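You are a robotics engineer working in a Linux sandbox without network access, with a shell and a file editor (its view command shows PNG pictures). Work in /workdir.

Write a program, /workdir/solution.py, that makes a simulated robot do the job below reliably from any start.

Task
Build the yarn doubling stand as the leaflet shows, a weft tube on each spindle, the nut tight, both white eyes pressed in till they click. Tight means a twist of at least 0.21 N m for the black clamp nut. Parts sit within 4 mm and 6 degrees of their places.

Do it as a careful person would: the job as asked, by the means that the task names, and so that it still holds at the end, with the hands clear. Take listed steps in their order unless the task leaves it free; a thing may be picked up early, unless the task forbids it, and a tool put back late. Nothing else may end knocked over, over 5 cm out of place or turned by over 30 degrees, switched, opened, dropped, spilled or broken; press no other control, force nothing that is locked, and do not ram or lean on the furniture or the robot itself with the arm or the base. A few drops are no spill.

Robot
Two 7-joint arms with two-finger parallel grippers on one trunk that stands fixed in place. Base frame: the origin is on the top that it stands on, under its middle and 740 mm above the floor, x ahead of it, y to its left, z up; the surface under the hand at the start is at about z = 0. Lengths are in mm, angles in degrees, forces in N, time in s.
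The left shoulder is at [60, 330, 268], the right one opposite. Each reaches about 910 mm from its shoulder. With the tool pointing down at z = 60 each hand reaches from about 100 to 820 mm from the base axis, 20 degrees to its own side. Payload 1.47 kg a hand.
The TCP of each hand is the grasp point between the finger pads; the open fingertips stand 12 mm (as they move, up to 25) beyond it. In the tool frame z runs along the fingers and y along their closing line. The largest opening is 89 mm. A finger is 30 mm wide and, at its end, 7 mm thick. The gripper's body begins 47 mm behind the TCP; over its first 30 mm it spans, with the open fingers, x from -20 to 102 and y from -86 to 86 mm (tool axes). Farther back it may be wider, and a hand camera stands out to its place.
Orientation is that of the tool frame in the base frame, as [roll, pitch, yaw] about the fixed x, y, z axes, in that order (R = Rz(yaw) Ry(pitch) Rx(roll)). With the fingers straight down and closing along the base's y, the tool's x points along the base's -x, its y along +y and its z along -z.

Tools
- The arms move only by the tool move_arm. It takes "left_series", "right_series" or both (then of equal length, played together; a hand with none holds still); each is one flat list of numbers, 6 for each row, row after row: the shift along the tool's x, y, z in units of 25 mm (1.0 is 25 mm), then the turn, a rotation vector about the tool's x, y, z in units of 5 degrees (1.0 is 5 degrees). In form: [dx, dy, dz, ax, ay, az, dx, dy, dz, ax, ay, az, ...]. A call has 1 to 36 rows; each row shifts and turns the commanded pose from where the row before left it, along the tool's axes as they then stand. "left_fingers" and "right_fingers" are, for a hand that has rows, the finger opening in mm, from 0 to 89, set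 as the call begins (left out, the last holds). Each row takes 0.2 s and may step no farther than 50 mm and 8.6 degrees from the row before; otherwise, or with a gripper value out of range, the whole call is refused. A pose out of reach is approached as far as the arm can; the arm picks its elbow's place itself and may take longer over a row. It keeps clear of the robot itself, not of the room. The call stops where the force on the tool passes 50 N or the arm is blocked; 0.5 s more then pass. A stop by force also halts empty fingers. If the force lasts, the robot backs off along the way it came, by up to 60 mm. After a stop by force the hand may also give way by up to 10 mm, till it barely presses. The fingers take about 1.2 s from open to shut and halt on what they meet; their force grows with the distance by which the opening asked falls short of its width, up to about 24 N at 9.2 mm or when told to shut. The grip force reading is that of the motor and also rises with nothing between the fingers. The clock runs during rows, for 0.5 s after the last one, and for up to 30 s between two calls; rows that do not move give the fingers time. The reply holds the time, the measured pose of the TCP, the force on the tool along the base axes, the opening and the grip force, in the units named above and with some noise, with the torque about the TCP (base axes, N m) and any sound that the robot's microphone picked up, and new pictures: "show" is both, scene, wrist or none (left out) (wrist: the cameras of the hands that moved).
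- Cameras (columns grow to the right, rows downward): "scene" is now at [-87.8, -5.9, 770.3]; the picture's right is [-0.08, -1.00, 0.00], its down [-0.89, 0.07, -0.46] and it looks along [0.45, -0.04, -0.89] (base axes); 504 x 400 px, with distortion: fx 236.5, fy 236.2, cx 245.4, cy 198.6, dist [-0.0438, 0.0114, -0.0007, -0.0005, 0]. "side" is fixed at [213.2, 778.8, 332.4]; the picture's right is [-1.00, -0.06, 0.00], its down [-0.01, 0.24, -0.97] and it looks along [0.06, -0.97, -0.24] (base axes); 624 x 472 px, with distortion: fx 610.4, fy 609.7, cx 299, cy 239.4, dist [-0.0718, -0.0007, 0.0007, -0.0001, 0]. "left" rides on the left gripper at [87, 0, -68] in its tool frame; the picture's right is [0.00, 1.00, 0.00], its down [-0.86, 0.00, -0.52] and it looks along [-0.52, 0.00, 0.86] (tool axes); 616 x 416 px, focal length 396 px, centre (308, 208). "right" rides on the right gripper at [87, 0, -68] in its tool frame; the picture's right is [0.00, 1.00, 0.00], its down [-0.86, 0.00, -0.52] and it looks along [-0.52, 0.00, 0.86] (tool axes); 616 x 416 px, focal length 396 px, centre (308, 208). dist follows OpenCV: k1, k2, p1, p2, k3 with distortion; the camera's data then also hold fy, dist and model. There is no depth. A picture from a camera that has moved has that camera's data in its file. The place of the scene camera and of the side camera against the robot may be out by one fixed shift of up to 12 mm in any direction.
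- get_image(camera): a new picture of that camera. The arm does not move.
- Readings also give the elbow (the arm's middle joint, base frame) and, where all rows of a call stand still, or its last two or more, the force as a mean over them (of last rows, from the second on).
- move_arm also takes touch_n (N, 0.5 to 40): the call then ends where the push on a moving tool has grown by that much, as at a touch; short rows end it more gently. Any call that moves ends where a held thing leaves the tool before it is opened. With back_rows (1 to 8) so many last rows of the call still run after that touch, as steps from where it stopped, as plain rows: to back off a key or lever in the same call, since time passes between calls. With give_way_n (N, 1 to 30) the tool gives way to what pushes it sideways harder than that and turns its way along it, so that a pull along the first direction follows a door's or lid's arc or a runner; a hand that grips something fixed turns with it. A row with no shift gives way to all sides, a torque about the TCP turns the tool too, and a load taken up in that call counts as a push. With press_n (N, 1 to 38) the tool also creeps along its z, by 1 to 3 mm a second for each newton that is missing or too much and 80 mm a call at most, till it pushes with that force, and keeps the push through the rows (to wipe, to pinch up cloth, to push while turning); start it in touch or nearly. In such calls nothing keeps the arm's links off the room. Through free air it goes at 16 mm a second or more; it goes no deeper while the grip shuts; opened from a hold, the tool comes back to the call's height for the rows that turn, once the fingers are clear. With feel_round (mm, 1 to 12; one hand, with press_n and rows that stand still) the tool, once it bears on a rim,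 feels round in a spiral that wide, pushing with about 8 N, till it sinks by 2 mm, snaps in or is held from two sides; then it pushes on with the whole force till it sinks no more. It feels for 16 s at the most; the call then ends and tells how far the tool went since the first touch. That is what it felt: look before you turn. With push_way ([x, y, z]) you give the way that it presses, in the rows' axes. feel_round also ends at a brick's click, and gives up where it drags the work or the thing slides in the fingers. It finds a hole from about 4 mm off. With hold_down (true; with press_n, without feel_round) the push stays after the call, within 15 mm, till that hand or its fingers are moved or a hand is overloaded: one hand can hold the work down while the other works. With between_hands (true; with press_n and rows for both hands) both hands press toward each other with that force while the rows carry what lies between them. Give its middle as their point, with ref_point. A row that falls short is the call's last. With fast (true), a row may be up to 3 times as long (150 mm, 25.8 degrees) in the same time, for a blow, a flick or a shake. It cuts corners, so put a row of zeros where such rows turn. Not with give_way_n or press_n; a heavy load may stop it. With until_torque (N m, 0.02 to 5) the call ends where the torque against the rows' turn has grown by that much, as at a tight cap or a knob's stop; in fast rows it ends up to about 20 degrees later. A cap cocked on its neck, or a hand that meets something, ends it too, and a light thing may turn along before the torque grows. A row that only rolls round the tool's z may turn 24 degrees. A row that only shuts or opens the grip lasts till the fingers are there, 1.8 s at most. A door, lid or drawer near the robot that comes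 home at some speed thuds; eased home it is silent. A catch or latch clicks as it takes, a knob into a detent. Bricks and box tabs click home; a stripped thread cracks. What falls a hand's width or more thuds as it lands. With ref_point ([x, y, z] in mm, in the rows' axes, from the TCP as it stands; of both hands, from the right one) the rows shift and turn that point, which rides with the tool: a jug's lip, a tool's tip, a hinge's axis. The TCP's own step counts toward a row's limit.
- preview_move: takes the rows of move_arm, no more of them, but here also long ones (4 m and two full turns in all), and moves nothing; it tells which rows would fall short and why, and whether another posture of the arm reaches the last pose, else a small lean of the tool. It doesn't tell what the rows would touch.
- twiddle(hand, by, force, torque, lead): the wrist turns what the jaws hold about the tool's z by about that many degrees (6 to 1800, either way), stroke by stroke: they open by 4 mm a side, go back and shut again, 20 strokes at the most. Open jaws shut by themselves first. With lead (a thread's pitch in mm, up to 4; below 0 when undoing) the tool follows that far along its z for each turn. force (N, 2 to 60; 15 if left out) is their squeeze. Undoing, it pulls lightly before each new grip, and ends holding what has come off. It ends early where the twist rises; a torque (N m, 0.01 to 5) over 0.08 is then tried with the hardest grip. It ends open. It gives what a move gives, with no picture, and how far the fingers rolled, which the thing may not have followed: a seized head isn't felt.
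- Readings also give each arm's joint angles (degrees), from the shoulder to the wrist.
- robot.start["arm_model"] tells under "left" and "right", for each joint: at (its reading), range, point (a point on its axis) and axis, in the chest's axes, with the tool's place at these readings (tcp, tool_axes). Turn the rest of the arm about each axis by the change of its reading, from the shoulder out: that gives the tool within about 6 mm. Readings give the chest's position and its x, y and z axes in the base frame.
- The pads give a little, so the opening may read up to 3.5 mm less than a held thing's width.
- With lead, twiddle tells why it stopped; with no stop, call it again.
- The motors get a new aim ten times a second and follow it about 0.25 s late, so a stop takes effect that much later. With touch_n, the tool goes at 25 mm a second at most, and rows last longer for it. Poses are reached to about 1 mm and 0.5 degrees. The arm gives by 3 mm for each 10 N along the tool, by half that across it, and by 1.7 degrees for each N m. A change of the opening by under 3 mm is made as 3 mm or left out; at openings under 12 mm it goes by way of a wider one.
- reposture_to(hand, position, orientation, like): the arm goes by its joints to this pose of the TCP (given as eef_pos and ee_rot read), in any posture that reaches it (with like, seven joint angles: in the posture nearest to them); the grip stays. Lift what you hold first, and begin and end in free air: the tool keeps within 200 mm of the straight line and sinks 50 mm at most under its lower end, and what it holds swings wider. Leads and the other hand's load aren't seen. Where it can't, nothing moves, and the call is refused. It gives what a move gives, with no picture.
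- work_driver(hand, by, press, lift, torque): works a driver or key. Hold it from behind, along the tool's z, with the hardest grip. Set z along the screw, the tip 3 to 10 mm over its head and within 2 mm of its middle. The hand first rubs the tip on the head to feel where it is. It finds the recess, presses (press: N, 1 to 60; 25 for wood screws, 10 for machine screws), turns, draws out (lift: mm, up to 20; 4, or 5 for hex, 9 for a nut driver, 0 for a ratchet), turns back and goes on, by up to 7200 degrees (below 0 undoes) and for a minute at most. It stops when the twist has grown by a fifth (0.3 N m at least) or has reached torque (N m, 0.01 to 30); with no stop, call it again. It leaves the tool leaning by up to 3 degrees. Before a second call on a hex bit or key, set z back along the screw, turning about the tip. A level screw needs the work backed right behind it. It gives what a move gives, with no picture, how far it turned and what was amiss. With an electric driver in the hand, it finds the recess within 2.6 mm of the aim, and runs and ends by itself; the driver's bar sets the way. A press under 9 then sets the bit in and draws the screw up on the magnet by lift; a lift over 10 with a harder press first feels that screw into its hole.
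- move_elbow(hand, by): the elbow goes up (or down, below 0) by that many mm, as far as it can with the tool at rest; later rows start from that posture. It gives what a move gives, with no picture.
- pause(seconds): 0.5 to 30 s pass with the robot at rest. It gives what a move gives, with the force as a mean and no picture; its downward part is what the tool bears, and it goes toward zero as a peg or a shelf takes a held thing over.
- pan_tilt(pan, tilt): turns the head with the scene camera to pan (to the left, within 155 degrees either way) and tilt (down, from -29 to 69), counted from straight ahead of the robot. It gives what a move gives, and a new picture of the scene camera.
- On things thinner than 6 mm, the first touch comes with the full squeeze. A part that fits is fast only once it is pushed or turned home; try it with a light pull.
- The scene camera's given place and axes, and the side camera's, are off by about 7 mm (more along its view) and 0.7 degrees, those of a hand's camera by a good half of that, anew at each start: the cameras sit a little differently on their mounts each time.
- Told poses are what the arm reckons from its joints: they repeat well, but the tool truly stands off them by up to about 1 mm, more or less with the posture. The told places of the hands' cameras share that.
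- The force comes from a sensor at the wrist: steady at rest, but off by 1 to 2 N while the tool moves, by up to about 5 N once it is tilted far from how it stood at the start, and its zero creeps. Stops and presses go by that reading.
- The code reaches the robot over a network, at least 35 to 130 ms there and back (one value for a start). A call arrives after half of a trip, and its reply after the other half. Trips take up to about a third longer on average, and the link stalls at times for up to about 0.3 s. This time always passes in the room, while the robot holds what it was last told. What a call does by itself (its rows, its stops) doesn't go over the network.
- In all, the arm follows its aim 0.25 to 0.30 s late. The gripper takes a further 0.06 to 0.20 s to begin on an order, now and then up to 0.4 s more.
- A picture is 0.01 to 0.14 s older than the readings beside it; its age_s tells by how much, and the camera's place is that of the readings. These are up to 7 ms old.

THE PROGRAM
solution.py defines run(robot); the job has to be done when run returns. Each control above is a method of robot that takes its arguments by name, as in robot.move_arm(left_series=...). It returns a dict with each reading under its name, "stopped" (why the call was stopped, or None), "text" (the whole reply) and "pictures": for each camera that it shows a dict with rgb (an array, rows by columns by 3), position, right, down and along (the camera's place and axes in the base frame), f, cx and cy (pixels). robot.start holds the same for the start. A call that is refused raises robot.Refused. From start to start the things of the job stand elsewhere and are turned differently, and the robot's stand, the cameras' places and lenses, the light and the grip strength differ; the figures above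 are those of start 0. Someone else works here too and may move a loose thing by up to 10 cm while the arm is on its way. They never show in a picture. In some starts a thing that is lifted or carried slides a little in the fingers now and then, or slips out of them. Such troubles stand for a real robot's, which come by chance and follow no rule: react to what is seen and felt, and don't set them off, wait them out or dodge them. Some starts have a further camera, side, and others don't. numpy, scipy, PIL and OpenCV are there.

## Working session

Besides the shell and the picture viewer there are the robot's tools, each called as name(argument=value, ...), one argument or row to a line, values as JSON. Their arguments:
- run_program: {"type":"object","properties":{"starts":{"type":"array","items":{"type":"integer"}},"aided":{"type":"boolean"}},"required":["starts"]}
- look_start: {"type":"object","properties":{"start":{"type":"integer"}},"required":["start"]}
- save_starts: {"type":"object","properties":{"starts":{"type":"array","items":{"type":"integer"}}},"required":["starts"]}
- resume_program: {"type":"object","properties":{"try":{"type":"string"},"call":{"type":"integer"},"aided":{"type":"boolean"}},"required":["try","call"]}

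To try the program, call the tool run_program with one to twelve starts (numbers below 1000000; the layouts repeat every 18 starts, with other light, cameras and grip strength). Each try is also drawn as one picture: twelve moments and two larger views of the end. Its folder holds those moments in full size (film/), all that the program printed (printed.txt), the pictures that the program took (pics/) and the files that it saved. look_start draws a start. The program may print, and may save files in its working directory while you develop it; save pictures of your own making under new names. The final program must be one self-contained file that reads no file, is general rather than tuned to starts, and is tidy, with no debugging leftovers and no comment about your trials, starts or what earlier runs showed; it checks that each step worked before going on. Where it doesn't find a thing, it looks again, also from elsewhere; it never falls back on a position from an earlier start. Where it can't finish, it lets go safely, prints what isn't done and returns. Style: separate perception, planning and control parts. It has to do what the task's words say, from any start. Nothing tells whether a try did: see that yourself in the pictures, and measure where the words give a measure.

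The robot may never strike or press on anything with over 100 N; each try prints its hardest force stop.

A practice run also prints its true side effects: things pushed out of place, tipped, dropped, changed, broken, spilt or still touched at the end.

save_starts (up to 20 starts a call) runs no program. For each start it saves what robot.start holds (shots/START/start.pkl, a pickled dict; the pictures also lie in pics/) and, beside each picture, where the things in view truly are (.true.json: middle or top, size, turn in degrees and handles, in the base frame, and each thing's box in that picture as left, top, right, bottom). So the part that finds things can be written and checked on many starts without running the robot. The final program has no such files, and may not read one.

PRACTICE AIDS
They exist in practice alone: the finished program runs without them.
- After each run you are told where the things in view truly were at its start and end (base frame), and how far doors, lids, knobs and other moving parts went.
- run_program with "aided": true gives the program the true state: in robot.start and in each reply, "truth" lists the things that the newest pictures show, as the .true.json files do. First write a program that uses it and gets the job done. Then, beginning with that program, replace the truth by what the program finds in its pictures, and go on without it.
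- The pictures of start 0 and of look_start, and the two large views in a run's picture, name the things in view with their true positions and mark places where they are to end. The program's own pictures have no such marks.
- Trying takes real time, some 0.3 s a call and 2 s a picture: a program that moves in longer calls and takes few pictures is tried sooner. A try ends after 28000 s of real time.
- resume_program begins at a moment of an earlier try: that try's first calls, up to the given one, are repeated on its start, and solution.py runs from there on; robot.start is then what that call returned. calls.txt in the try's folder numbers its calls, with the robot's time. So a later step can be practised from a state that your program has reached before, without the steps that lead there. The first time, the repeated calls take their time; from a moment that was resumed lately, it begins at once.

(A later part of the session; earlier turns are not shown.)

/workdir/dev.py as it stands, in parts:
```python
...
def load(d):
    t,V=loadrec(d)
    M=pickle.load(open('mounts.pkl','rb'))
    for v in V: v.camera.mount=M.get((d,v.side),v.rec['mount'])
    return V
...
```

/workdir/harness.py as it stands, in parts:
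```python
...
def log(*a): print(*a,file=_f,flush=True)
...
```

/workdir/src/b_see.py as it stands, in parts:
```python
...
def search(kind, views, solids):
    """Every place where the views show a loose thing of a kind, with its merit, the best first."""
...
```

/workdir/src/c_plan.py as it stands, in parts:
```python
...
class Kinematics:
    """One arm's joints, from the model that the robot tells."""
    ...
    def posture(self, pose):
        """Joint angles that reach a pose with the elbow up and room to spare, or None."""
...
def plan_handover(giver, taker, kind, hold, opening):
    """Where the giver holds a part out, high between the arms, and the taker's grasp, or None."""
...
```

run_program(
  starts=[51,53,58,50,47,36],
  aided=true,
)

```text
start 51: the program ran to its end; ended at 915 s after 386 calls; force stops 0; side effects: none; picture: runs/012_start51/film.png
truly, at the start (base frame, mm): dark oak block middle [314.0, 51.0, 17.0], turned 171.0 degrees; steel spindle middle [385.0, 344.0, 68.0], turned -100.0 degrees; orange weft tube middle [429.0, 273.0, 41.0], turned -169.0 degrees; steel spindle middle [371.0, 266.0, 68.0], turned -100.0 degrees; purple weft tube middle [259.0, 268.0, 44.0], turned 31.0 degrees; square post middle [434.0, -319.0, 109.0], turned -96.0 degrees; guide bar middle [368.0, -179.0, 13.0], turned 2.0 degrees; black clamp nut middle [335.0, -304.0, 14.0], turned 144.0 degrees; white thread eye middle [416.0, -261.0, 16.0], turned -100.0 degrees; white thread eye middle [230.0, -309.0, 10.0], turned -93.0 degrees; doubling stand leaflet middle [609.0, 14.0, 133.0], turned -91.0 degrees; fittings board middle [364.0, -271.0, 13.0], turned -96.0 degrees; weft board middle [334.0, 313.0, 14.0], turned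 -100.0 degrees
truly, at the end (base frame, mm): dark oak block middle [314.0, 51.0, 17.0], turned 170.0 degrees; steel spindle middle [393.0, 38.0, 72.0], turned -116.0 degrees; orange weft tube middle [233.0, 65.0, 72.0], turned 140.0 degrees; steel spindle middle [235.0, 65.0, 72.0], turned -114.0 degrees; purple weft tube middle [393.0, 39.0, 72.0], turned 35.0 degrees; square post middle [314.0, 51.0, 113.0], turned -10.0 degrees; guide bar middle [314.0, 51.0, 195.0], turned -8.0 degrees; black clamp nut middle [314.0, 51.0, 210.0], turned 160.0 degrees; white thread eye middle [235.0, 61.0, 203.0], turned -95.0 degrees; white thread eye middle [230.0, -309.0, 10.0], turned -93.0 degrees; weft board middle [334.0, 313.0, 14.0], turned -100.0 degrees; blue towel middle [290.0, 566.0, 26.0], its own corners [[234.0, 480.0, 9.0], [267.0, 535.0, 1.0], [325.0, 650.0, 1.0], [230.0, 530.0, 14.0]], 16% lying open; fittings board middle [364.0, -271.0, 13.0], turned -96.0 degrees
Setback: there is no room to take hold of the eye.
Setback: there is no room to take hold of the eye.
Setback: there is no room to take hold of the eye.
Setback: there is no room to take hold of the eye.
Setback: there is no room to take hold of the eye.
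Stopped, as the eye could not be fitted. Not done: eye.

start 53: the program ran to its end; ended at 1347 s after 568 calls; force stops 0; side effects: none; picture: runs/012_start53/film.png
truly, at the start (base frame, mm): dark oak block middle [301.0, -30.0, 17.0], turned 46.0 degrees; steel spindle middle [352.0, 334.0, 68.0], turned -69.0 degrees; orange weft tube middle [431.0, 288.0, 41.0], turned 0.0 degrees; steel spindle middle [380.0, 259.0, 68.0], turned -69.0 degrees; purple weft tube middle [256.0, 279.0, 44.0], turned -87.0 degrees; square post middle [435.0, -320.0, 109.0], turned -90.0 degrees; guide bar middle [360.0, -225.0, 14.0], turned 0.0 degrees; black clamp nut middle [446.0, -268.0, 14.0], turned -99.0 degrees; white thread eye middle [349.0, -277.0, 16.0], turned -59.0 degrees; white thread eye middle [203.0, -308.0, 10.0], turned -58.0 degrees; doubling stand leaflet middle [610.0, 0.0, 133.0], turned -90.0 degrees; fittings board middle [360.0, -280.0, 13.0], turned -90.0 degrees; weft board middle [324.0, 280.0, 14.0], turned -69.0 degrees
truly, at the end (base frame, mm): dark oak block middle [301.0, -30.0, 17.0], turned 46.0 degrees; steel spindle middle [357.0, 28.0, 72.0], turned -89.0 degrees; orange weft tube middle [356.0, 30.0, 72.0], turned -47.0 degrees; steel spindle middle [246.0, -88.0, 72.0], turned -89.0 degrees; purple weft tube middle [246.0, -87.0, 72.0], turned -165.0 degrees; square post middle [301.0, -30.0, 113.0], turned -44.0 degrees; guide bar middle [301.0, -30.0, 195.0], turned 46.0 degrees; black clamp nut middle [301.0, -30.0, 210.0], turned -178.0 degrees; white thread eye middle [356.0, 27.0, 203.0], turned -7.0 degrees; white thread eye middle [411.0, -129.0, 10.0], turned 40.0 degrees; blue towel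 middle [290.0, 566.0, 26.0], its own corners [[234.0, 480.0, 9.0], [267.0, 535.0, 1.0], [325.0, 650.0, 1.0], [230.0, 530.0, 14.0]], 16% lying open; fittings board middle [360.0, -280.0, 13.0], turned -90.0 degrees; weft board middle [324.0, 280.0, 14.0], turned -69.0 degrees
truly, parts that move: left window handle turns from 0 (shut) to 90 (open) degrees: 0 at the start, 0 to 0 on the way, 0 at the end
Setback: the right arm refused a move (it found no way there; nothing moved).
Setback: the right arm refused a move (it found no way there; nothing moved).
Setback: the right arm refused a move (it found no way there; nothing moved).
Setback: the right arm refused a move (it found no way there; nothing moved).
Setback: the right arm refused a move (it found no way there; nothing moved).
Stopped, as the eye could not be fitted. Not done: eye.

start 58: the program ran to its end; ended at 1068 s after 459 calls; force stops 0; side effects: none; picture: runs/012_start58/film.png
truly, at the start (base frame, mm): dark oak block middle [303.0, -36.0, 17.0], turned 122.0 degrees; steel spindle middle [414.0, 270.0, 68.0], turned -94.0 degrees; orange weft tube middle [271.0, 307.0, 41.0], turned 12.0 degrees; steel spindle middle [408.0, 190.0, 68.0], turned -94.0 degrees; purple weft tube middle [361.0, 303.0, 44.0], turned 56.0 degrees; square post middle [445.0, -359.0, 109.0], turned -89.0 degrees; guide bar middle [368.0, -265.0, 14.0], turned 1.0 degrees; black clamp nut middle [355.0, -361.0, 14.0], turned 82.0 degrees; white thread eye middle [239.0, -344.0, 10.0], turned 161.0 degrees; white thread eye middle [352.0, -320.0, 16.0], turned -87.0 degrees; doubling stand leaflet middle [606.0, -45.0, 133.0], turned -89.0 degrees; fittings board middle [369.0,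 -320.0, 13.0], turned -89.0 degrees; weft board middle [366.0, 233.0, 14.0], turned -94.0 degrees
truly, at the end (base frame, mm): dark oak block middle [303.0, -36.0, 17.0], turned 122.0 degrees; steel spindle middle [345.0, -104.0, 72.0], turned -118.0 degrees; orange weft tube middle [261.0, 33.0, 72.0], turned 2.0 degrees; steel spindle middle [260.0, 32.0, 72.0], turned -103.0 degrees; purple weft tube middle [346.0, -104.0, 72.0], turned 32.0 degrees; square post middle [303.0, -36.0, 113.0], turned -58.0 degrees; guide bar middle [303.0, -36.0, 195.0], turned 121.0 degrees; black clamp nut middle [303.0, -36.0, 210.0], turned 140.0 degrees; white thread eye middle [344.0, -104.0, 203.0], turned 142.0 degrees; white thread eye middle [261.0, 33.0, 203.0], turned -8.0 degrees; blue towel middle [290.0, 516.0, 26.0], its own corners [[234.0, 430.0, 9.0], [267.0, 485.0, 1.0], [325.0, 600.0, 1.0], [230.0, 480.0, 14.0]], 16% lying open; fittings board middle [369.0, -320.0, 13.0], turned -89.0 degrees; weft board middle [366.0, 233.0, 14.0], turned -94.0 degrees
Setback: the left arm refused a move (it found no way there; nothing moved).
The stand is built.

start 50: the program ran to its end; ended at 676 s after 296 calls; force stops 0; side effects: none; picture: runs/012_start50/film.png
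truly, at the start (base frame, mm): dark oak block middle [237.0, 11.0, 17.0], turned 21.0 degrees; steel spindle middle [339.0, 363.0, 68.0], turned -93.0 degrees; orange weft tube middle [205.0, 264.0, 44.0], turned 27.0 degrees; steel spindle middle [335.0, 283.0, 68.0], turned -93.0 degrees; purple weft tube middle [390.0, 276.0, 41.0], turned 15.0 degrees; square post middle [390.0, -300.0, 109.0], turned -92.0 degrees; guide bar middle [414.0, -233.0, 14.0], turned 7.0 degrees; black clamp nut middle [190.0, -304.0, 10.0], turned 85.0 degrees; white thread eye middle [284.0, -246.0, 16.0], turned -67.0 degrees; white thread eye middle [227.0, -237.0, 17.0], turned -133.0 degrees; doubling stand leaflet middle [560.0, 50.0, 133.0], turned -90.0 degrees; weft board middle [292.0, 325.0, 14.0], turned -93.0 degrees; fittings board middle [316.0, -257.0, 13.0], turned -92.0 degrees
truly, at the end (base frame, mm): dark oak block middle [237.0, 11.0, 17.0], turned 21.0 degrees; steel spindle middle [162.0, -18.0, 72.0], turned -144.0 degrees; orange weft tube middle [311.0, 40.0, 72.0], turned 51.0 degrees; steel spindle middle [311.0, 39.0, 72.0], turned -114.0 degrees; purple weft tube middle [162.0, -17.0, 72.0], turned -85.0 degrees; square post middle [237.0, 11.0, 113.0], turned -69.0 degrees; guide bar middle [237.0, 11.0, 195.0], turned 21.0 degrees; black clamp nut middle [190.0, -304.0, 10.0], turned 85.0 degrees; white thread eye middle [284.0, -246.0, 16.0], turned -67.0 degrees; white thread eye middle [227.0, -237.0, 17.0], turned -133.0 degrees; weft board middle [292.0, 325.0, 14.0], turned -93.0 degrees; fittings board middle [316.0, -257.0, 13.0], turned -92.0 degrees; blue towel middle [240.0, 616.0, 26.0], its own corners [[184.0, 530.0, 9.0], [217.0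, 585.0, 1.0], [275.0, 700.0, 1.0], [180.0, 580.0, 14.0]], 16% lying open
Setback: there is no room to take hold of the nut.
Setback: there is no room to take hold of the nut.
Setback: there is no room to take hold of the nut.
Setback: there is no room to take hold of the nut.
Setback: there is no room to take hold of the nut.
Stopped, as the nut could not be fitted. Not done: nut, eye, eye.

start 47: the program ran to its end; ended at 1245 s after 529 calls; force stops 0; side effects: none; picture: runs/012_start47/film.png
truly, at the start (base frame, mm): dark oak block middle [286.0, -97.0, 17.0], turned -143.0 degrees; steel spindle middle [358.0, 226.0, 68.0], turned -88.0 degrees; orange weft tube middle [272.0, 185.0, 44.0], turned -23.0 degrees; steel spindle middle [361.0, 146.0, 68.0], turned -88.0 degrees; purple weft tube middle [250.0, 102.0, 44.0], turned -154.0 degrees; square post middle [385.0, -420.0, 109.0], turned -90.0 degrees; guide bar middle [310.0, -325.0, 14.0], turned 0.0 degrees; black clamp nut middle [236.0, -269.0, 8.0], turned 90.0 degrees; white thread eye middle [240.0, -392.0, 18.0], turned -90.0 degrees; white thread eye middle [351.0, -377.0, 16.0], turned -69.0 degrees; doubling stand leaflet middle [552.0, -110.0, 133.0], turned -90.0 degrees; fittings board middle [310.0, -380.0, 13.0], turned -90.0 degrees; weft board middle [315.0, 184.0, 14.0], turned -88.0 degrees
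truly, at the end (base frame, mm): dark oak block middle [286.0, -97.0, 17.0], turned -143.0 degrees; steel spindle middle [350.0, -49.0, 72.0], turned -98.0 degrees; orange weft tube middle [350.0, -48.0, 72.0], turned -24.0 degrees; steel spindle middle [223.0, -145.0, 72.0], turned -98.0 degrees; purple weft tube middle [222.0, -143.0, 72.0], turned -153.0 degrees; square post middle [287.0, -97.0, 113.0], turned -53.0 degrees; guide bar middle [286.0, -96.0, 195.0], turned 37.0 degrees; black clamp nut middle [287.0, -97.0, 210.0], turned 138.0 degrees; white thread eye middle [222.0, -144.0, 203.0], turned -39.0 degrees; white thread eye middle [350.0, -48.0, 203.0], turned 21.0 degrees; fittings board middle [310.0, -381.0, 13.0], turned -90.0 degrees; blue towel middle [240.0, 466.0, 26.0], its own corners [[184.0, 380.0, 9.0], [217.0, 435.0, 1.0], [275.0, 550.0, 1.0], [180.0, 430.0, 14.0]], 16% lying open; weft board middle [315.0, 184.0, 14.0], turned -88.0 degrees; doubling stand leaflet middle [552.0, -110.0, 133.0], turned -90.0 degrees
Setback: the fingers did not get hold of the nut.
Setback: the fingers did not get hold of the eye.
The stand is built.

start 36: the program ran to its end; ended at 1066 s after 440 calls; force stops 0; side effects: none; picture: runs/012_start36/film.png
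truly, at the start (base frame, mm): dark oak block middle [248.0, -116.0, 17.0], turned 12.0 degrees; steel spindle middle [333.0, 286.0, 68.0], turned -91.0 degrees; orange weft tube middle [391.0, 290.0, 41.0], turned -69.0 degrees; steel spindle middle [332.0, 206.0, 68.0], turned -91.0 degrees; purple weft tube middle [366.0, 147.0, 41.0], turned -106.0 degrees; square post middle [385.0, -370.0, 109.0], turned -90.0 degrees; guide bar middle [310.0, -275.0, 14.0], turned 0.0 degrees; black clamp nut middle [274.0, -326.0, 14.0], turned 88.0 degrees; white thread eye middle [370.0, -324.0, 16.0], turned 98.0 degrees; white thread eye middle [198.0, -357.0, 16.0], turned -56.0 degrees; doubling stand leaflet middle [553.0, -90.0, 133.0], turned -90.0 degrees; fittings board middle [310.0, -330.0, 13.0], turned -90.0 degrees; weft board middle [288.0, 247.0, 14.0], turned -91.0 degrees
truly, at the end (base frame, mm): dark oak block middle [248.0, -116.0, 17.0], turned 12.0 degrees; steel spindle middle [170.0, -133.0, 72.0], turned -137.0 degrees; orange weft tube middle [326.0, -98.0, 72.0], turned -124.0 degrees; steel spindle middle [326.0, -99.0, 72.0], turned -108.0 degrees; purple weft tube middle [170.0, -133.0, 72.0], turned -112.0 degrees; square post middle [248.0, -116.0, 113.0], turned -78.0 degrees; guide bar middle [248.0, -116.0, 195.0], turned 12.0 degrees; black clamp nut middle [248.0, -116.0, 210.0], turned 83.0 degrees; white thread eye middle [392.0, -272.0, 15.0], turned 80.0 degrees; white thread eye middle [326.0, -99.0, 203.0], turned -21.0 degrees; fittings board middle [310.0, -330.0, 13.0], turned -90.0 degrees; blue towel middle [240.0, 516.0, 26.0], its own corners [[184.0, 430.0, 9.0], [217.0, 485.0, 1.0], [275.0, 600.0, 1.0], [180.0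, 480.0, 14.0]], 16% lying open; weft board middle [288.0, 247.0, 14.0], turned -91.0 degrees; doubling stand leaflet middle [553.0, -90.0, 133.0], turned -90.0 degrees
Setback: the eye was no longer in its place.
Setback: there is no room to take hold of the eye.
Setback: there is no room to take hold of the eye.
Setback: there is no room to take hold of the eye.
Setback: there is no room to take hold of the eye.
Setback: there is no room to take hold of the eye.
Stopped, as the eye could not be fitted. Not done: eye.
```

```bash
cd /workdir; for s in 51 50; do echo "== $s"; grep -E '^(>|=|!!)' runs/012_start$s/log.txt | awk '/> install (eye|nut)/{f=1} f' | grep -v take_stock | cut -c1-170 | tail -12; done
```

```text
== 51
== 50
```

```bash
cd /workdir && for s in 53 58; do echo "== $s"; grep -E '^(>|=|!!)' runs/012_start$s/log.txt | awk '/> install eye -80/{f=1} f' | grep -v take_stock | cut -c1-170 | head -50; done
```

```text
== 53
== 58
```

```bash
cd /workdir && ls runs/012_start51 runs/012_start53; grep -c . runs/012_start51/log.txt; grep -E '^>' runs/012_start51/log.txt | tail -22 | tr '\n' ';'
```

```text
runs/012_start51:
calls.txt
film
film.png
log.txt
pics
printed.txt
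rec.pkl
scenes.pkl
solution.py

runs/012_start53:
calls.txt
film
film.png
log.txt
pics
printed.txt
rec.pkl
scenes.pkl
solution.py
622
> install #260 nut 0 0;> pick #264;> tighten #286;> install #303 eye 80 0;> pick #307;> click_in #340;> install #356 eye -80 0;> pick #360;> let_go #360;> install #362 eye -80 1;> pick #366;> let_go #366;> install #368 eye -80 2;> pick #372;> let_go #372;> install #374 eye -80 3;> pick #378;> let_go #378;> install #380 eye -80 4;> pick #384;> let_go #384;> let_go #386;
```

```bash
cd /workdir && cat > st.sh <<'E'
# st.sh dir pattern n : step trace from the first line matching pattern
grep -E '^(>|=|!!)' runs/$1/log.txt | awk -v p="$2" '$0~p{f=1} f' | grep -v take_stock | sed -E 's/ +/ /g; s/\[ /[/g; s/ \]/]/g' | cut -c1-${4:-150} | head -${3:-40}
E
echo 51; sh st.sh 012_start51 'install.*eye -80 0' 5; echo 50; sh st.sh 012_start50 'install.*nut' 5; echo 53; sh st.sh 012_start53 'install.*eye -80 0' 32; echo 58; sh st.sh 012_start58 'install.*eye -80 0' 45
```

```text
51
> install #356 eye -80 0
= inspect #360 v95 True r0.77 eye [230.6 -308.1 10.3] tilt 89.9 err [0.6 0.9 0.3] tilt 90
> pick #360
!! SETBACK #360 pick there is no room to take hold of the eye
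> let_go #360
50
> install #265 nut 0 0
= inspect #270 v76 True r0.73 nut [190.8 -304.3 10.9] tilt 31.2 err [0.8 -0.3 0.9] tilt 31
> pick #270
!! SETBACK #270 pick there is no room to take hold of the nut
> let_go #270
53
> install #377 eye -80 0
= inspect #381 v103 True r0.79 eye [203.2 -307.7 10.2] tilt 179.5 err [0.2 0.3 0.2] tilt 180
> pick #381
= close_in #394 v104 r0.81 lean 160 open 14 eye [203.1 -307.7 10.4] tilt 179.5 err [0.1 0.3 0.4] tilt 179
= check_hold #395 v105 [11.1 0.1 27.4] [19.2 0.3] r0.86 w11.6 err [0.1 0.2 0.5] tilt 179
= check_hold #397 v106 [11.2 0.1 27.3] [19.4 0.5] r0.83 w11.6 err [-0.2 0.2 0.4] tilt 179
> hand_over #397
!! SETBACK #398 hand_over the right arm refused a move (it found no way there; nothing moved)
> let_go #398
> put_down #398
> install #405 eye -80 1
= inspect #410 v108 False r0.36 eye [405.7 -130.1 14.8] tilt 140.5 err [-7.3 -1.1 4.8] tilt 180
> survey #410 0
> sight_block #426
= inspect #448 v125 True r0.84 eye [413.4 -129.5 10.7] tilt 179.0 err [0.4 -0.5 0.7] tilt 180
> pick #448
= close_in #461 v126 r0.82 lean 180 open 14 eye [413.6 -129.5 10.8] tilt 179.2 err [-0.4 0.5 0.8] tilt 180
= check_hold #462 v127 [-0.2 0.1 25.6] [-0.3 -0.] r0.79 w11.2 err [0.3 -0.2 0.8] tilt 180
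= check_hold #464 v128 [-0.3 0.2 25.5] [-1. 0.] r0.84 w11.2 err [0.7 0.1 1.4] tilt 180
> hand_over #464
!! SETBACK #465 hand_over the right arm refused a move (it found no way there; nothing moved)
> let_go #465
> put_down #465
> install #471 eye -80 2
= inspect #476 v130 True r0.87 eye [411.8 -130.5 10.6] tilt 178.9 err [0.8 0.5 0.6] tilt 180
> pick #476
= close_in #485 v131 r0.84 lean 180 open 14 eye [411.8 -130.6 10.7] tilt 179.0 err [0.8 0.4 0.7] tilt 179
= check_hold #486 v132 [0.3 -0.1 25.8] [0.4 0.1] r0.76 w11.6 err [0.6 0.5 0.7] tilt 179
= check_hold #488 v133 [0.2 -0.1 25.7] [-0.1 0.] r0.80 w11.6 err [0.1 0.2 0.5] tilt 179
> hand_over #488
!! SETBACK #489 hand_over the right arm refused a move (it found no way there; nothing moved)
> let_go #489
58
> install #357 eye -80 0
= inspect #361 v95 True r0.78 eye [238.7 -344.5 10.9] tilt 179.8 err [-0.3 -0.5 0.9] tilt 180
> pick #361
= close_in #371 v96 r0.76 lean 170 open 14 eye [239.1 -344.2 10.9] tilt 179.7 err [0.1 -0.2 0.9] tilt 179
= check_hold #372 v97 [-6.5 -0.2 26.9] [9. -0.] r0.77 w10.7 err [-0.2 0. 1.1] tilt 179
= check_hold #374 v98 [-6.4 -0.1 26.8] [8.4 -0.] r0.76 w10.7 err [-0.5 0.6 0.7] tilt 179
> hand_over #374
= check_hold #377 v99 [-6.3 -0.1 26.7] [8. -0.1] r0.88 w10.7 err [0.1 -0.8 -0.5] tilt 90
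= close_in #386 v100 r0.75 lean 0 open 14 eye [388.7 0.5 378.3] tilt 90.0 err [-1.3 -0.5 0.3] tilt 90
= check_hold #391 v101 [-0.1 -0.3 25.9] [2.1 0.6] r0.81 w20.3 err [-1.7 -0.3 0.1] tilt 90
!! SETBACK #391 hand_over the left arm refused a move (it found no way there; nothing moved)
> let_go #391
> put_down #393
> install #399 eye -80 1
= inspect #404 v103 True r0.92 eye [416.2 392.7 10.6] tilt 0.5 err [0.2 -0.3 0.6] tilt 0
> pick #404
= close_in #412 v104 r0.85 lean 0 open 14 eye [416.2 392.6 10.7] tilt 0.5 err [0.2 -0.4 0.7] tilt 0
= check_hold #413 v105 [-0.2 -0.2 24.5] [0.4 -0.2] r0.85 w20.3 err [0.1 -0.1 0.7] tilt 0
= check_hold #415 v106 [-0.2 -0.2 24.6] [0.3 -0.3] r0.83 w20.3 err [0. -0.5 0.9] tilt 1
= check_hold #418 v107 [-0.3 -0.2 24.6] [0.2 -0.3] r0.65 w20.3 err [0.2 0.2 0.9] tilt 0
= line_up #418 v107 r0.88 bar [302.9 -35.6 194.7] tilt 0.4 err [-0.1 0.4 -0.3] tilt 0
= check_hold #425 v108 [-0.3 -0.2 24.7] [0.2 -0.3] r0.67 w20.3 err [-1. 0. 0.2] tilt 0
= enter #426 v108 [-0.1 0.4 2.8] F[-0.3 -0.5 -0.3]
= push_home #427 v108 [0.1 -1.2 1.] F[0.2 -0.8 1.3]
= confirm #436 v110 r0.80 [-0.2 0.1 2. -0.2 -0.3 0.] eye [343.3 -104.4 205.1] tilt 0.3 err [0.3 -0.4 1.1] tilt 0
> click_in #436
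= confirm #456 v112 r0.80 [0.4 0.5 0.7 0.2 -0.2 0.] eye [343.9 -104.1 203.7] tilt 0.3 err [-0.1 -0.1 0.7] tilt 0
> let_go #456
```

```bash
cd /workdir && grep -A3 -E '^   #(39[78]|46[45]) ' runs/012_start53/log.txt | grep -E '#' | sed -E 's/, / /g; s/ +/ /g' | cut -c1-220 | uniq| head -12; echo; grep -E '^   #(37[4-9]|38[0-9]|39[0-4]) ' runs/012_start58/log.txt | sed -E 's/, / /g; s/ +/ /g; s/\|T \[[^]]*\]//' | cut -c1-200
```

```text
 #397 961.9 r series=2 [201.9 -308.2 83.9] F [-0.2 -0.5 0.5] w 11.6 |T [0.1 -0.08 0.01] [179.8 20.5 35.2] [ 7 -40 13 174 1 64 -20]
= check_hold #397 v106 [11.2 0.1 27.3] [19.4 0.5] r0.83 w11.6 err [-0.2 0.2 0.4] tilt 179
> hand_over #397
 #398 965.8 r series=11 [369.8 -420.1 330.3] F [-0.5 0.0 0.5] w 11.6 |T [-0.02 -0.03 -0.01] [-180.0 -19.9 -0.2] [-11 -48 -7 145 0 64 -16]
 #REFUSED reposture_to it found no way there; nothing moved
!! SETBACK #398 hand_over the right arm refused a move (it found no way there; nothing moved)
> let_go #398
 #464 1106.3 r series=2 [413.3 -130.3 80.9] F [-0.5 0.0 0.2] w 11.2 |T [0.01 -0.08 0.01] [180.0 1.0 28.5] [ 15 3 15 140 -1 38 2]
= check_hold #464 v128 [-0.3 0.2 25.5] [-1. 0.] r0.84 w11.2 err [0.7 0.1 1.4] tilt 180
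> hand_over #464
 #465 1110.6 r series=13 [370.9 -419.4 329.9] F [-0.7 0.3 0.0] w 11.2 |T [-0.05 -0.1 -0.02] [-180.0 -19.9 0.3] [ -3 -48 -12 144 -5 64 -12]
 #REFUSED reposture_to it found no way there; nothing moved

 #374 912.4 r series=2 [246.9 -350.6 81.0] F [0.4 0.0 0.1] w 10.7  [179.5 10.1 -41.2] [ 1 -40 -16 175 -7 53 35]
 #375 916.1 r series=10 [368.6 -420.6 329.8] F [0.0 0.1 -0.5] w 10.7  [-180.0 -20.0 -0.4] [ 10 -52 -21 144 -16 66 -2]
 #376 919.1 r reposture_to [397.9 -25.0 370.8] F [0.1 -0.4 0.6] w 10.7  [-83.3 39.6 10.9] [ 10 -9 -1 140 96 91 -1]
 #377 920.2 r series=2 [397.9 -25.3 371.0] F [0.2 -0.5 0.6] w 10.7  [-83.3 39.6 10.8] [ 10 -9 -1 140 96 91 -1]
 #378 921.9 l fingers=36.0 series=1 [371.0 420.2 329.4] F [-0.4 -0.3 0.0] w 36.0  [179.8 -19.8 -0.1] [ 24 -56 -29 143 -26 70 7]
 #379 925.0 l reposture_to [389.5 105.9 377.0] F [-0.5 0.4 0.1] w 36.0  [90.4 40.0 0.5] [ -4 -21 -1 147 87 93 4]
 #380 926.8 l series=6 [389.3 47.3 377.8] F [-0.5 0.6 0.2] w 36.0  [90.4 39.9 0.4] [ 1 -21 6 146 95 86 4]
 #381 927.8 l series=2 [389.3 47.6 377.8] F [-0.3 0.5 0.4] w 36.0  [90.3 39.9 0.5] [ 1 -21 6 146 95 86 4]
 #382 928.8 l series=1 [388.6 47.5 378.6] F [-0.5 0.4 0.4] w 36.0  [90.4 39.9 0.5] [ 1 -21 6 147 96 86 4]
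 #383 932.8 l touch_n=4 series=17 [388.4 26.4 378.4] F [-0.4 0.4 0.5] w 36.0  [90.4 39.9 0.5] [ 3 -20 8 146 98 83 4]
 #384 933.9 l series=2 [388.4 26.6 378.5] F [-0.5 0.5 0.4] w 36.0  [90.4 39.9 0.5] [ 3 -20 8 146 98 83 4]
 #385 935.3 l fingers=0.0 series=1 [388.4 26.6 378.5] F [-0.4 0.2 0.5] w 20.3  [90.3 39.9 0.5] [ 3 -20 8 146 98 83 4]
 #386 936.3 l series=2 [388.4 26.6 378.5] F [-0.5 0.4 0.5] w 20.3  [90.3 39.9 0.5] [ 3 -20 8 146 98 83 4]
 #387 937.6 r fingers=23.7 series=1 [397.9 -25.3 370.8] F [0.2 -0.4 0.7] w 24.1  [-82.7 39.5 11.2] [ 10 -9 -1 140 96 92 -2]
 #388 938.4 r series=1 [397.9 -25.3 370.8] F [0.1 -0.4 0.7] w 24.1  [-82.7 39.5 11.2] [ 10 -9 -1 140 96 92 -2]
 #389 941.2 r series=11 [406.4 -105.1 363.5] F [0.1 -0.2 1.0] w 24.1  [-82.7 39.5 11.2] [ 4 -7 -9 140 86 102 -3]
 #390 943.6 r reposture_to [369.6 -420.4 330.9] F [0.2 0.0 0.0] w 24.1  [-179.9 -20.1 0.1] [-22 -47 0 144 8 64 -24]
 #391 944.6 l series=2 [388.4 26.6 378.4] F [-0.5 0.4 0.6] w 20.3  [90.4 39.9 0.5] [ 3 -20 8 146 98 83 4]
 #392 946.7 l series=6 [387.6 72.0 378.2] F [-0.4 0.4 0.3] w 20.3  [90.4 39.9 0.6] [ -1 -22 3 147 92 89 4]
 #393 949.2 l reposture_to [370.0 420.1 330.1] F [-0.4 -0.3 -0.1] w 20.3  [179.8 -20.0 0.0] [-22 -47 1 144 9 64 -24]
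 #394 951.8 l series=9 [413.7 392.0 80.4] F [-0.7 0.0 -0.4] w 20.3  [179.3 -2.2 10.0] [-23 -7 14 153 4 32 -4]
```

```bash
cd /workdir && echo 47; sh st.sh 012_start47 'install.*nut 0 0' 60 | grep -B4 -A4 '!!'; echo 36; sh st.sh 012_start36 'install.*eye -80 0' 16
```

```text
47
> install #262 nut 0 0
= inspect #266 v75 True r0.90 nut [236.1 -269.7 8.] tilt 0.4 err [0.1 -0.7 0.] tilt 0
> pick #266
!! SETBACK #276 close_in the fingers did not get hold of the nut
> let_go #276
> install #278 nut 0 1
= inspect #283 v78 False r0.10 nut [236.2 -269.5 8.] tilt 0.4 err [82.2 -26.5 0.] tilt 0
> survey #283 0
--
> survey #440 0
> sight_block #455
= inspect #459 v121 True r0.49 eye [241. -393.9 27.9] tilt 172.3 err [1. -0.9 9.9] tilt 0
> pick #459
!! SETBACK #473 close_in the fingers did not get hold of the eye
> let_go #473
> install #475 eye -80 1
= inspect #480 v124 True r0.82 eye [239.5 -394.2 18.7] tilt 0.3 err [0.5 -0.2 0.7] tilt 0
> pick #480
36
> install #391 eye -80 0
= inspect #395 v105 False r0.10 eye [369.6 -323.9 16.4] tilt 0.5 err [-22.4 -51.9 1.4] tilt 59
> survey #395 0
> sight_block #409
= inspect #413 v113 True r0.79 eye [391.6 -272.6 14.8] tilt 59.2 err [-0.4 -0.6 -0.2] tilt 59
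> pick #413
!! SETBACK #413 pick there is no room to take hold of the eye
> let_go #413
> install #415 eye -80 1
= inspect #419 v115 True r0.80 eye [391.6 -272.7 14.7] tilt 59.2 err [-0.4 -0.7 -0.3] tilt 59
> pick #419
!! SETBACK #419 pick there is no room to take hold of the eye
> let_go #419
> install #421 eye -80 2
= inspect #425 v117 True r0.81 eye [391.4 -272.7 15.] tilt 59.1 err [-0.6 -0.7 -0.] tilt 59
> pick #425
```

```bash
cd /workdir && cat sv.py | head -40; cat t4.py | head -60; python sv.py 3 012_start51:94,95 012_start50:75,76 012_start36:112,113
```

```text
# sv.py dir:view[,view..] ... : shows views; held part overlaid; z suffix zooms
exec(open('dev.py').read())
ims=[]
for a in sys.argv[2:]:
    d,l=a.split(':');t,R=pickle.load(open(glob.glob('runs/'+d)[-1]+'/rec.pkl','rb'))
    for i in l.split(','):
        r=R[int(i.rstrip('z'))];c=dict(r['pic']);c['rgb']=cv2.imdecode(c['rgb'],1);cam=Camera();cam.mount=r['mount'];v=View(c,cam,frame(r['p'],r['R']),r['w'])
        it=[(SHAPES[r['tag'][5:]],v.tool@r['hold'])] if 'hold' in r else [(SHAPES[k],P) for k,P in r.get('show',[])]
        im=overlay(v,it,it[0][1][:3,3] if it else carry(v.tool,(0,0,55)),max(it[0][0].reach*1.1,28) if it else 45,330,gamma=.7) if i[-1]=='z' else overlay(v,it,out=490,gamma=.8)
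        cv2.putText(im,i,(3,14),0,.5,(0,255,255));ims.append(im)
sheet(ims,int(sys.argv[1]))
exec(open('dev.py').read())
import json
def layout(n):
    s=pickle.load(open('shots/%d/start.pkl'%n,'rb'));N={}
    for f in glob.glob('shots/%d/pics/*.true.json'%n):
        tp=tposes(json.load(open(f))['things'])
        for k,P,t in tp:
            if not any(norm(P[:3,3]-Q[:3,3])<3 for Q in N.get(k,[])): N.setdefault(k,[]).append(P)
    K=[Kinematics(s,x) for x in('left','right')];sc=Scene([k.shoulder for k in K]);sc.things=[Thing(k,P) for k,l in N.items() for P in l]
    return K,sc
def plan(K,sc,t):
    i=int(t.pose[1,3]<0);up=t.pose[2,2]>.7;t0=time.time()
    g=plan_grasp(K[i],t.pose,top_grasps(t.kind) if up else low_grasps(t.kind,t.pose),sc.solids(t),lambda g:up or plan_handover(K[i],K[1-i],t.kind,inverse(g.tool),g.width))
    if g is None: return 'NONE r%.0f'%norm(t.pose[:2,3]-K[i].shoulder[:2])
    r='%.0f'%angle_between((t.pose@g.tool)[:3,2],-Z)
    if not up:
        r+='/p%.0f'%purchase(g.tool,g.width,*LOW_GRIPS[t.kind][1:])
        h=plan_handover(K[i],K[1-i],t.kind,inverse(g.tool),g.width);r+='' if h else ' NOHAND'
    elif t.kind in('eye','nut'): r+='/p%.0f'%purchase(g.tool,g.width,GRIPS[t.kind].tip,GRIPS[t.kind].top)
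    return r+('(%.0fs)'%(time.time()-t0) if time.time()-t0>8 else '')
if __name__=='__main__':
  if sys.argv[1]=='0':
    for n in range(18):
        K,sc=layout(n);o=[]
        for k in ('spindle','purple tube','orange tube','post','bar','nut','eye'):
            for t in sc.loose(k):
                r=plan(K,sc,t);sc.forget(t)
                if not r.startswith('0'):o.append(k[:3]+' '+r)
        print(n,*o,sep='|',end=' ; ',flush=True)
  elif sys.argv[1]=='2':
    K,sc=layout(17)
    for t in sc.things[:]:
        if t.kind in('post','bar','nut'):sc.forget(t)
    t=sc.loose('eye')[0]
    for y in (88,-92,178,-2): t.pose=frame((481.5,-372,10.8),turn(Z,y)@turn(Y,90));print(plan(K,sc,t))
  else:
    rng=np.random.default_rng(0)
    for k,ways in (('eye',[turn(Y,90)]),('eye',[turn(Y,180)]),('nut',[turn(Y,180),turn(Y,90)]),('spindle',[turn(Y,90)]),('post',[turn(Y,90)]),('orange tube',[turn(Y,90)]),('bar',[turn(X,90),turn(X,180)])):
        o=[]
        while len(o)<12:
            K,sc=layout(rng.integers(18));t=sc.loose(k)[0];P=frame((rng.uniform(130,480),rng.uniform(-450,450),0),turn(Z,rng.uniform(0,360))@ways[len(o)%len(ways)]);t.pose=shifted(P,-t.shape.lowest(P)*Z)
            if min(s.distance(carry(t.pose,t.shape.skin)).min() for s in sc.solids(t)[1:])>1: o.append(plan(K,sc,t))
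        print(k,*o,sep='|',flush=True)
```

View /workdir/pics/a.png

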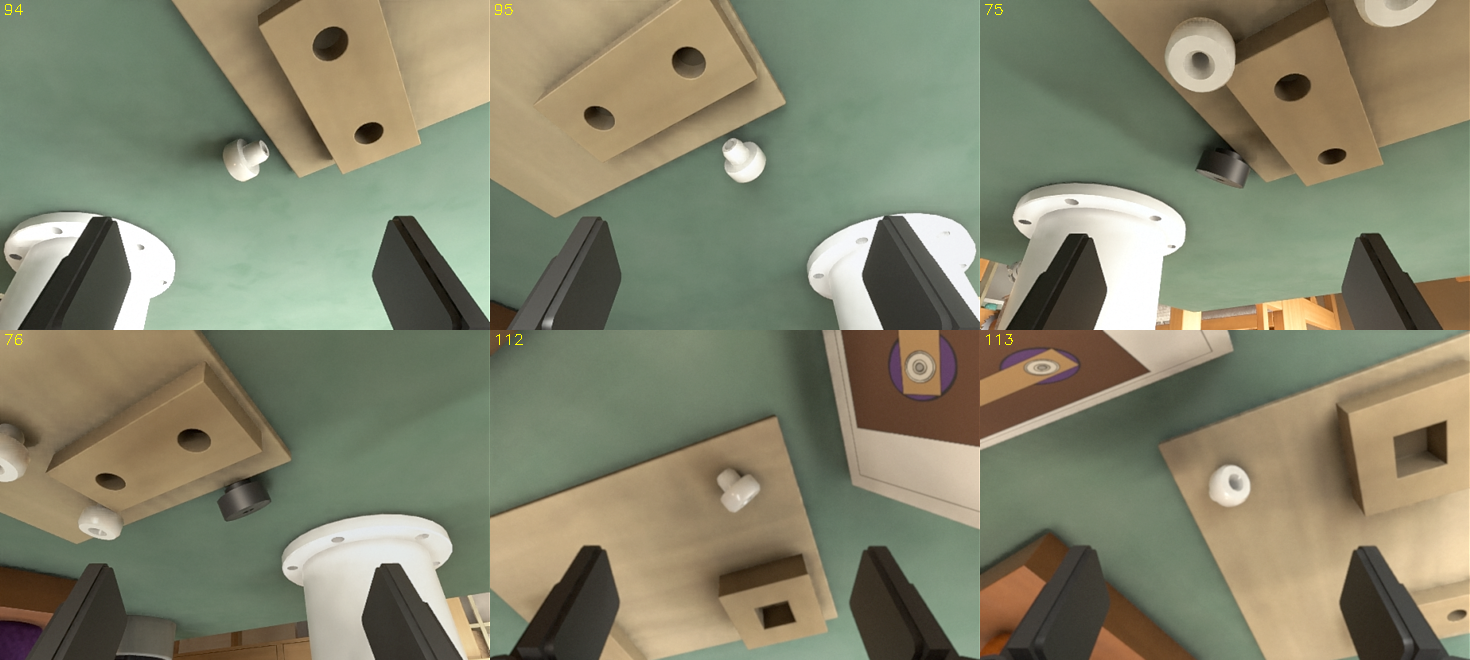

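```bash
cd /workdir && cat dev.py | head -30; cat > t5.py <<'E'
exec(open('dev.py').read())
s=pickle.load(open('shots/17/start.pkl','rb'));K=[Kinematics(s,x) for x in('left','right')]
print(K[1].limits)
t,R=pickle.load(open('runs/012_start53/rec.pkl','rb'))
for i in (106,128,133):
    give,g=plan_handover(K[1],K[0],'eye',R[i]['hold'],11.5)
    print(give[:3,3],K[1].posture(give).round(), K[0].posture(give@R[i]['hold']@g.tool).round())
E
python t5.py; grep -A2 -E '^(398|465)' runs/012_start53/calls.txt | cut -c1-300
```

```text
import os;os.environ["OMP_NUM_THREADS"]=os.environ["OPENBLAS_NUM_THREADS"]="1"
import glob,pickle,time,sys
for _f in sorted(glob.glob('/workdir/src/[a-e]_*.py')): exec(compile(open(_f).read(),_f,'exec'))
np.set_printoptions(suppress=True,precision=2,linewidth=200)
KIND={'dark oak block':'block','steel spindle':'spindle','orange weft tube':'orange tube','purple weft tube':'purple tube','square post':'post','guide bar':'bar','black clamp nut':'nut','white thread eye':'eye','fittings board':'fittings board','weft board':'weft board'}
def tposes(truth):
    o=[]
    for t in truth:
        if t['name'] in KIND:
            k=KIND[t['name']];c=np.array(t['centre'],float)
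            if 'board' in k:c[2]=0
            elif t['tilt'] in (0,180): c[2]=np.mean(t['foot_top_z'])
            o.append((k,frame(c,turn(Z,t['yaw'])@turn(X,180 if t['tilt']>170 else 0)),t['tilt']))
    return o
def loadrec(d,told=False):
    t,R=pickle.load(open(d+'/rec.pkl','rb'));cams={'left':Camera(),'right':Camera()};V=[]
    for r in R:
        c=r['pic'];c['rgb']=cv2.imdecode(c['rgb'],1)
        tool=frame(r['p'],r['R'])
        if told: tool=frame(c['position'],Rotation.from_matrix(np.c_[c['right'],c['down'],c['along']]).as_matrix())@inverse(CAMERA_MOUNT)
        v=View(c,cams[r['side']],tool,r['w']);v.tag=r['tag'];v.side=r['side'];v.truth=r['truth'];v.rec=r;V.append(v)
    return t,V
def overlay(v,items,centre=None,r=None,out=400,screens=(),gamma=1):
    im=(255*(v.rgb[...,::-1]/255.)**gamma).astype('u1')
    if centre is None: s=out/616;o=np.zeros(2);sz=(out,int(416*s))
    else:
        rp=r*v.focal/norm(centre-v.pose[:3,3]);s=out/(2*rp);o=v.project(np.array(centre,float))-rp;sz=(out,out)
    im=cv2.warpAffine(im,np.array([[s,0,-o[0]*s],[0,s,-o[1]*s]]),sz,flags=cv2.INTER_CUBIC)
    for sh,T in items:
        c=Contour(sh,T,v,screens)
[[-175.  175.]
 [-116.  118.]
 [-175.  175.]
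 [  -3.  181.]
 [-175.  175.]
 [ -95.  178.]
 [-175.  175.]]
[389.43 -15.67 353.13] [ 30.  44.   0. 124. 133. 162.  -4.] [ 32. -18.   0. 115.  27.  68.  -5.]
[390.2  -12.8  356.07] [ 23.  28.   0. 140. 128. 143.  -2.] [ 32. -18.   0. 115.  27.  68.  -5.]
[389.85 -12.9  355.89] [ 23.  29.   0. 139. 128. 144.  -2.] [ 32. -18.   0. 115.  27.  68.  -5.]
398 965.8 s move_arm
399 969.2 s move_arm
400 970.1 s move_elbow
--
465 1110.6 s move_arm
466 1114.8 s move_arm
467 1120.2 s move_arm
```

```bash
cd /workdir && grep -E '^(= take_stock|= inspect)' runs/012_start47/log.txt | sed -E 's/ +/ /g' | cut -c1-230 | uniq | tail -12; python sv.py 3 012_start47:112,113,120,121,122,123
```

```text
= inspect #197 v57 True r0.82 post [ 385.2 -420.1 109. ] tilt 0.1 err [ 0.2 -0.1 -0. ] tilt 0
= inspect #231 v66 True r0.92 bar [ 310.3 -325.3 14.4] tilt 0.4 err [ 0.3 -0.3 0.4] tilt 0
= inspect #266 v75 True r0.90 nut [ 236.1 -269.7 8. ] tilt 0.4 err [ 0.1 -0.7 0. ] tilt 0
= inspect #283 v78 False r0.10 nut [ 236.2 -269.5 8. ] tilt 0.4 err [ 82.2 -26.5 0. ] tilt 0
= take_stock #297 v84 []fitt[ 309 -382 0] weft[315 182 0] nut[ 153 -242 8] eye[ 351 -378 17] eye[ 245 -396 31]
= inspect #301 v86 True r0.93 nut [ 154.3 -243. 7.9] tilt 0.4 err [ 0.3 -0. -0.1] tilt 0
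= inspect #327 v91 True r0.91 nut [ 360. -220.2 8. ] tilt 0.2 err [-0. -0.2 -0. ] tilt 0
= inspect #386 v102 True r0.85 eye [ 351. -378.1 16.5] tilt 0.7 err [ 0. -0.1 0.5] tilt 0
= inspect #440 v113 False r0.41 eye [ 244.8 -395.5 30.8] tilt 23.8 err [ 4.8 -2.5 12.8] tilt 0
= take_stock #455 v119 []fitt[ 310 -382 0] weft[315 183 0] eye[ 247 -394 33]
= inspect #459 v121 True r0.49 eye [ 241. -393.9 27.9] tilt 172.3 err [ 1. -0.9 9.9] tilt 0
= inspect #480 v124 True r0.82 eye [ 239.5 -394.2 18.7] tilt 0.3 err [ 0.5 -0.2 0.7] tilt 0
```

View /workdir/pics/a.png

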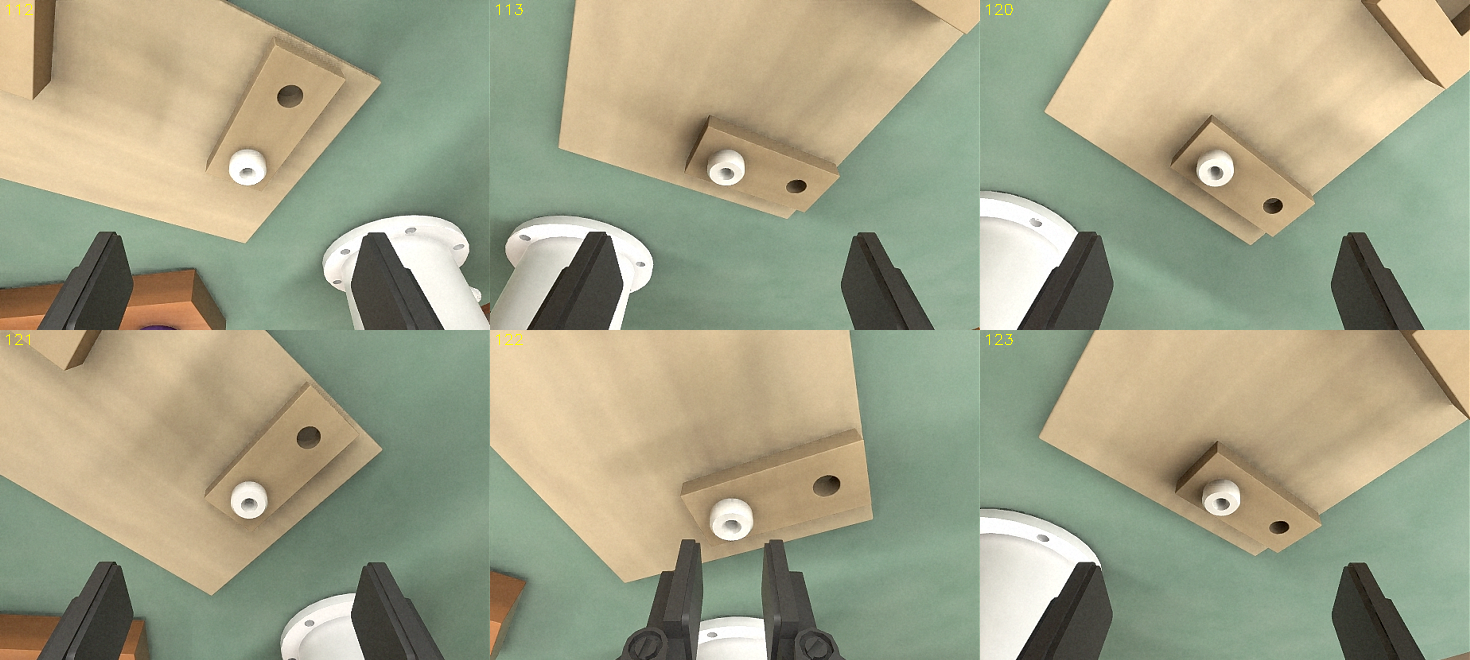

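```bash
cd /workdir && cat > hs.py <<'E'
# hs.py glob : jumps of the hold between checks, and large errors; number of pecks
import sys,glob,re,numpy as np
for f in sorted(glob.glob('runs/'+sys.argv[1]+'/log.txt')):
    last=None;o=[];n=0
    for l in open(f):
        if l.startswith('> install'): kind=l.split()[3][:3]
        if l.startswith('= close_in'): last=None
        if l.startswith('= line_up'): n=0
        if l.startswith('= enter') and n>1:o.append(f"{kind}:{n}looks")
        if l.startswith('= check_hold'):
            n+=1
            g=[np.array(x.split(),float) for x in re.findall(r'\[([^\]]*)\]',l)];h=np.r_[g[0],g[1]];r=float(re.search(r' r(\d\.\d+)',l)[1])
            if last is not None and (abs(h-last)>(1,1,1,2,2)).any(): o.append(f"{kind}{l.split()[3]} jump{(h-last).round(1).tolist()} r{r}")
            elif len(g)>2 and abs(g[2]).max()>2: o.append(f"{kind}{l.split()[3]} err{g[2].tolist()} r{r}")
            elif r<.4:o.append(f"{kind}{l.split()[3]} r{r}")
            last=h
    print(f.split('/')[1],'; '.join(o)[:600])
E
python hs.py '01[12]*'
```

```text
011_start35 spi:2looks
011_start40 
012_start36 
012_start47 nut:3looks
012_start50 ora:2looks
012_start51 
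012_start53 
012_start58 
```

```bash
cd /workdir && grep -B3 -A3 'slipped' runs/011_start35/log.txt | sed -E 's/, / /g; s/ +/ /g; s/\|T .*//' | cut -c1-220; grep -h -o "'heard': '[^']*'" runs/01[12]*/log.txt | sed -E 's/[0-9.]+/N/g' | sort | uniq -c | sort -rn | head; grep -h -E '^= (enter|push_home)' runs/012_start{47,58}/log.txt | sed -E 's/ +/ /g; s/#[0-9]+ v[0-9]+//' | paste - - | cut -c1-130
```

```text
= check_hold #466 v114 [ 3. 0.1 29.6] [19.3 -0.7] r0.63 w10.8 err [ 0.1 0.5 -0.2] tilt 180
> hand_over #466
 #467 1020.2 r series=11 [368.8 -420.3 330.2] F [-0.6 0.4 -0.3] w 0.0 stopped in row 11 (right hand): the held thing left the tool {'heard': 'thud'} 
!! SETBACK #467 hand_over the eye slipped out of the fingers
> let_go #467
> install #467 eye -80 1
> survey #467 0
      9 'heard': 'snap'
      1 'heard': 'thud'
= enter  [-0.2 0.5 14.7] F[ 0.6 -0.1 0.1]	= push_home  [ 0.1 -0.1 -0.1] F[0.5 0. 0.6]
= enter  [-0. -0. 13.6] F[0.4 0. 0. ]	= push_home  [ 0.4 -0.6 0.3] F[0.3 0.1 0.6]
= enter  [-0.4 -0.2 88.3] F[ 0.7 -0.8 -0.3]	= push_home  [-0.5 0.2 0.8] F[0.3 0.3 1.1]
= enter  [-0.2 0.3 87.9] F[ 0.7 -0.6 0.1]	= push_home  [ 0.2 -0.4 0.4] F[ 0.6 -0.1 0.8]
= enter  [-0.1 0.4 14.3] F[-0.4 0.1 -0.2]	= push_home  [0.2 1. 1.2] F[-0.7 -0.2 1.1]
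= enter  [ 0.3 -0.2 4.1] F[-0.2 0.5 -0.1]	= push_home  [ 0.6 0.4 -0.1] F[-0.5 0.2 1.2]
= enter  [-0.3 -0.9 5.7] F[-0.9 0.3 2.2]	= push_home  [-0.1 -0.5 5.8] F[-0.7 0.5 0.5]
= enter  [0.1 0. 3.6] F[-0.6 -0.2 -0.2]	= push_home  [1.1 1. 0.8] F[-0.2 0.5 1.4]
= enter  [ 0.4 -0.2 2.9] F[-0.6 -0.4 -0.1]	= push_home  [-0. 0.5 1.5] F[-0.8 -0.7 1.2]
= enter  [ 0.2 0. 13.8] F[ 0.5 -0.1 -0.6]	= push_home  [ 0.5 -0.9 0.6] F[0.5 0. 0.7]
= enter  [ 0.2 0.1 13.7] F[ 0.5 -0.1 -0.4]	= push_home  [ 0.6 -0.8 1. ] F[ 0.8 -0.6 0.3]
= enter  [ 0.2 0. 88. ] F[ 0.3 -0.2 -0.7]	= push_home  [ 0.8 -0.6 0.2] F[0.2 0.5 0.8]
= enter  [ 0.3 -0.5 89.7] F[ 0.1 -0.6 -0.5]	= push_home  [0.7 0.5 0.9] F[ 0.2 -0.3 0.1]
= enter  [-0.6 -0. 14. ] F[ 0.4 0.1 -0.6]	= push_home  [-0.1 0.5 1.2] F[0.4 0.1 0.8]
= enter  [-0.5 -0.3 4.1] F[ 0.4 0.2 -0.3]	= push_home  [ 0.2 0. -0.1] F[0.3 0. 0.8]
= enter  [-0.3 0.3 6.3] F[ 0.2 -0.3 2.7]	= push_home  [0.2 0.7 6.3] F[0.4 0.2 0.8]
= enter  [0.1 0.3 2.1] F[ 0.3 -0.1 0.1]	= push_home  [0. 1.6 1.6] F[-0.3 0.3 1.7]
= enter  [-0.1 0.4 2.8] F[-0.3 -0.5 -0.3]	= push_home  [ 0.1 -1.2 1. ] F[ 0.2 -0.8 1.3]
```

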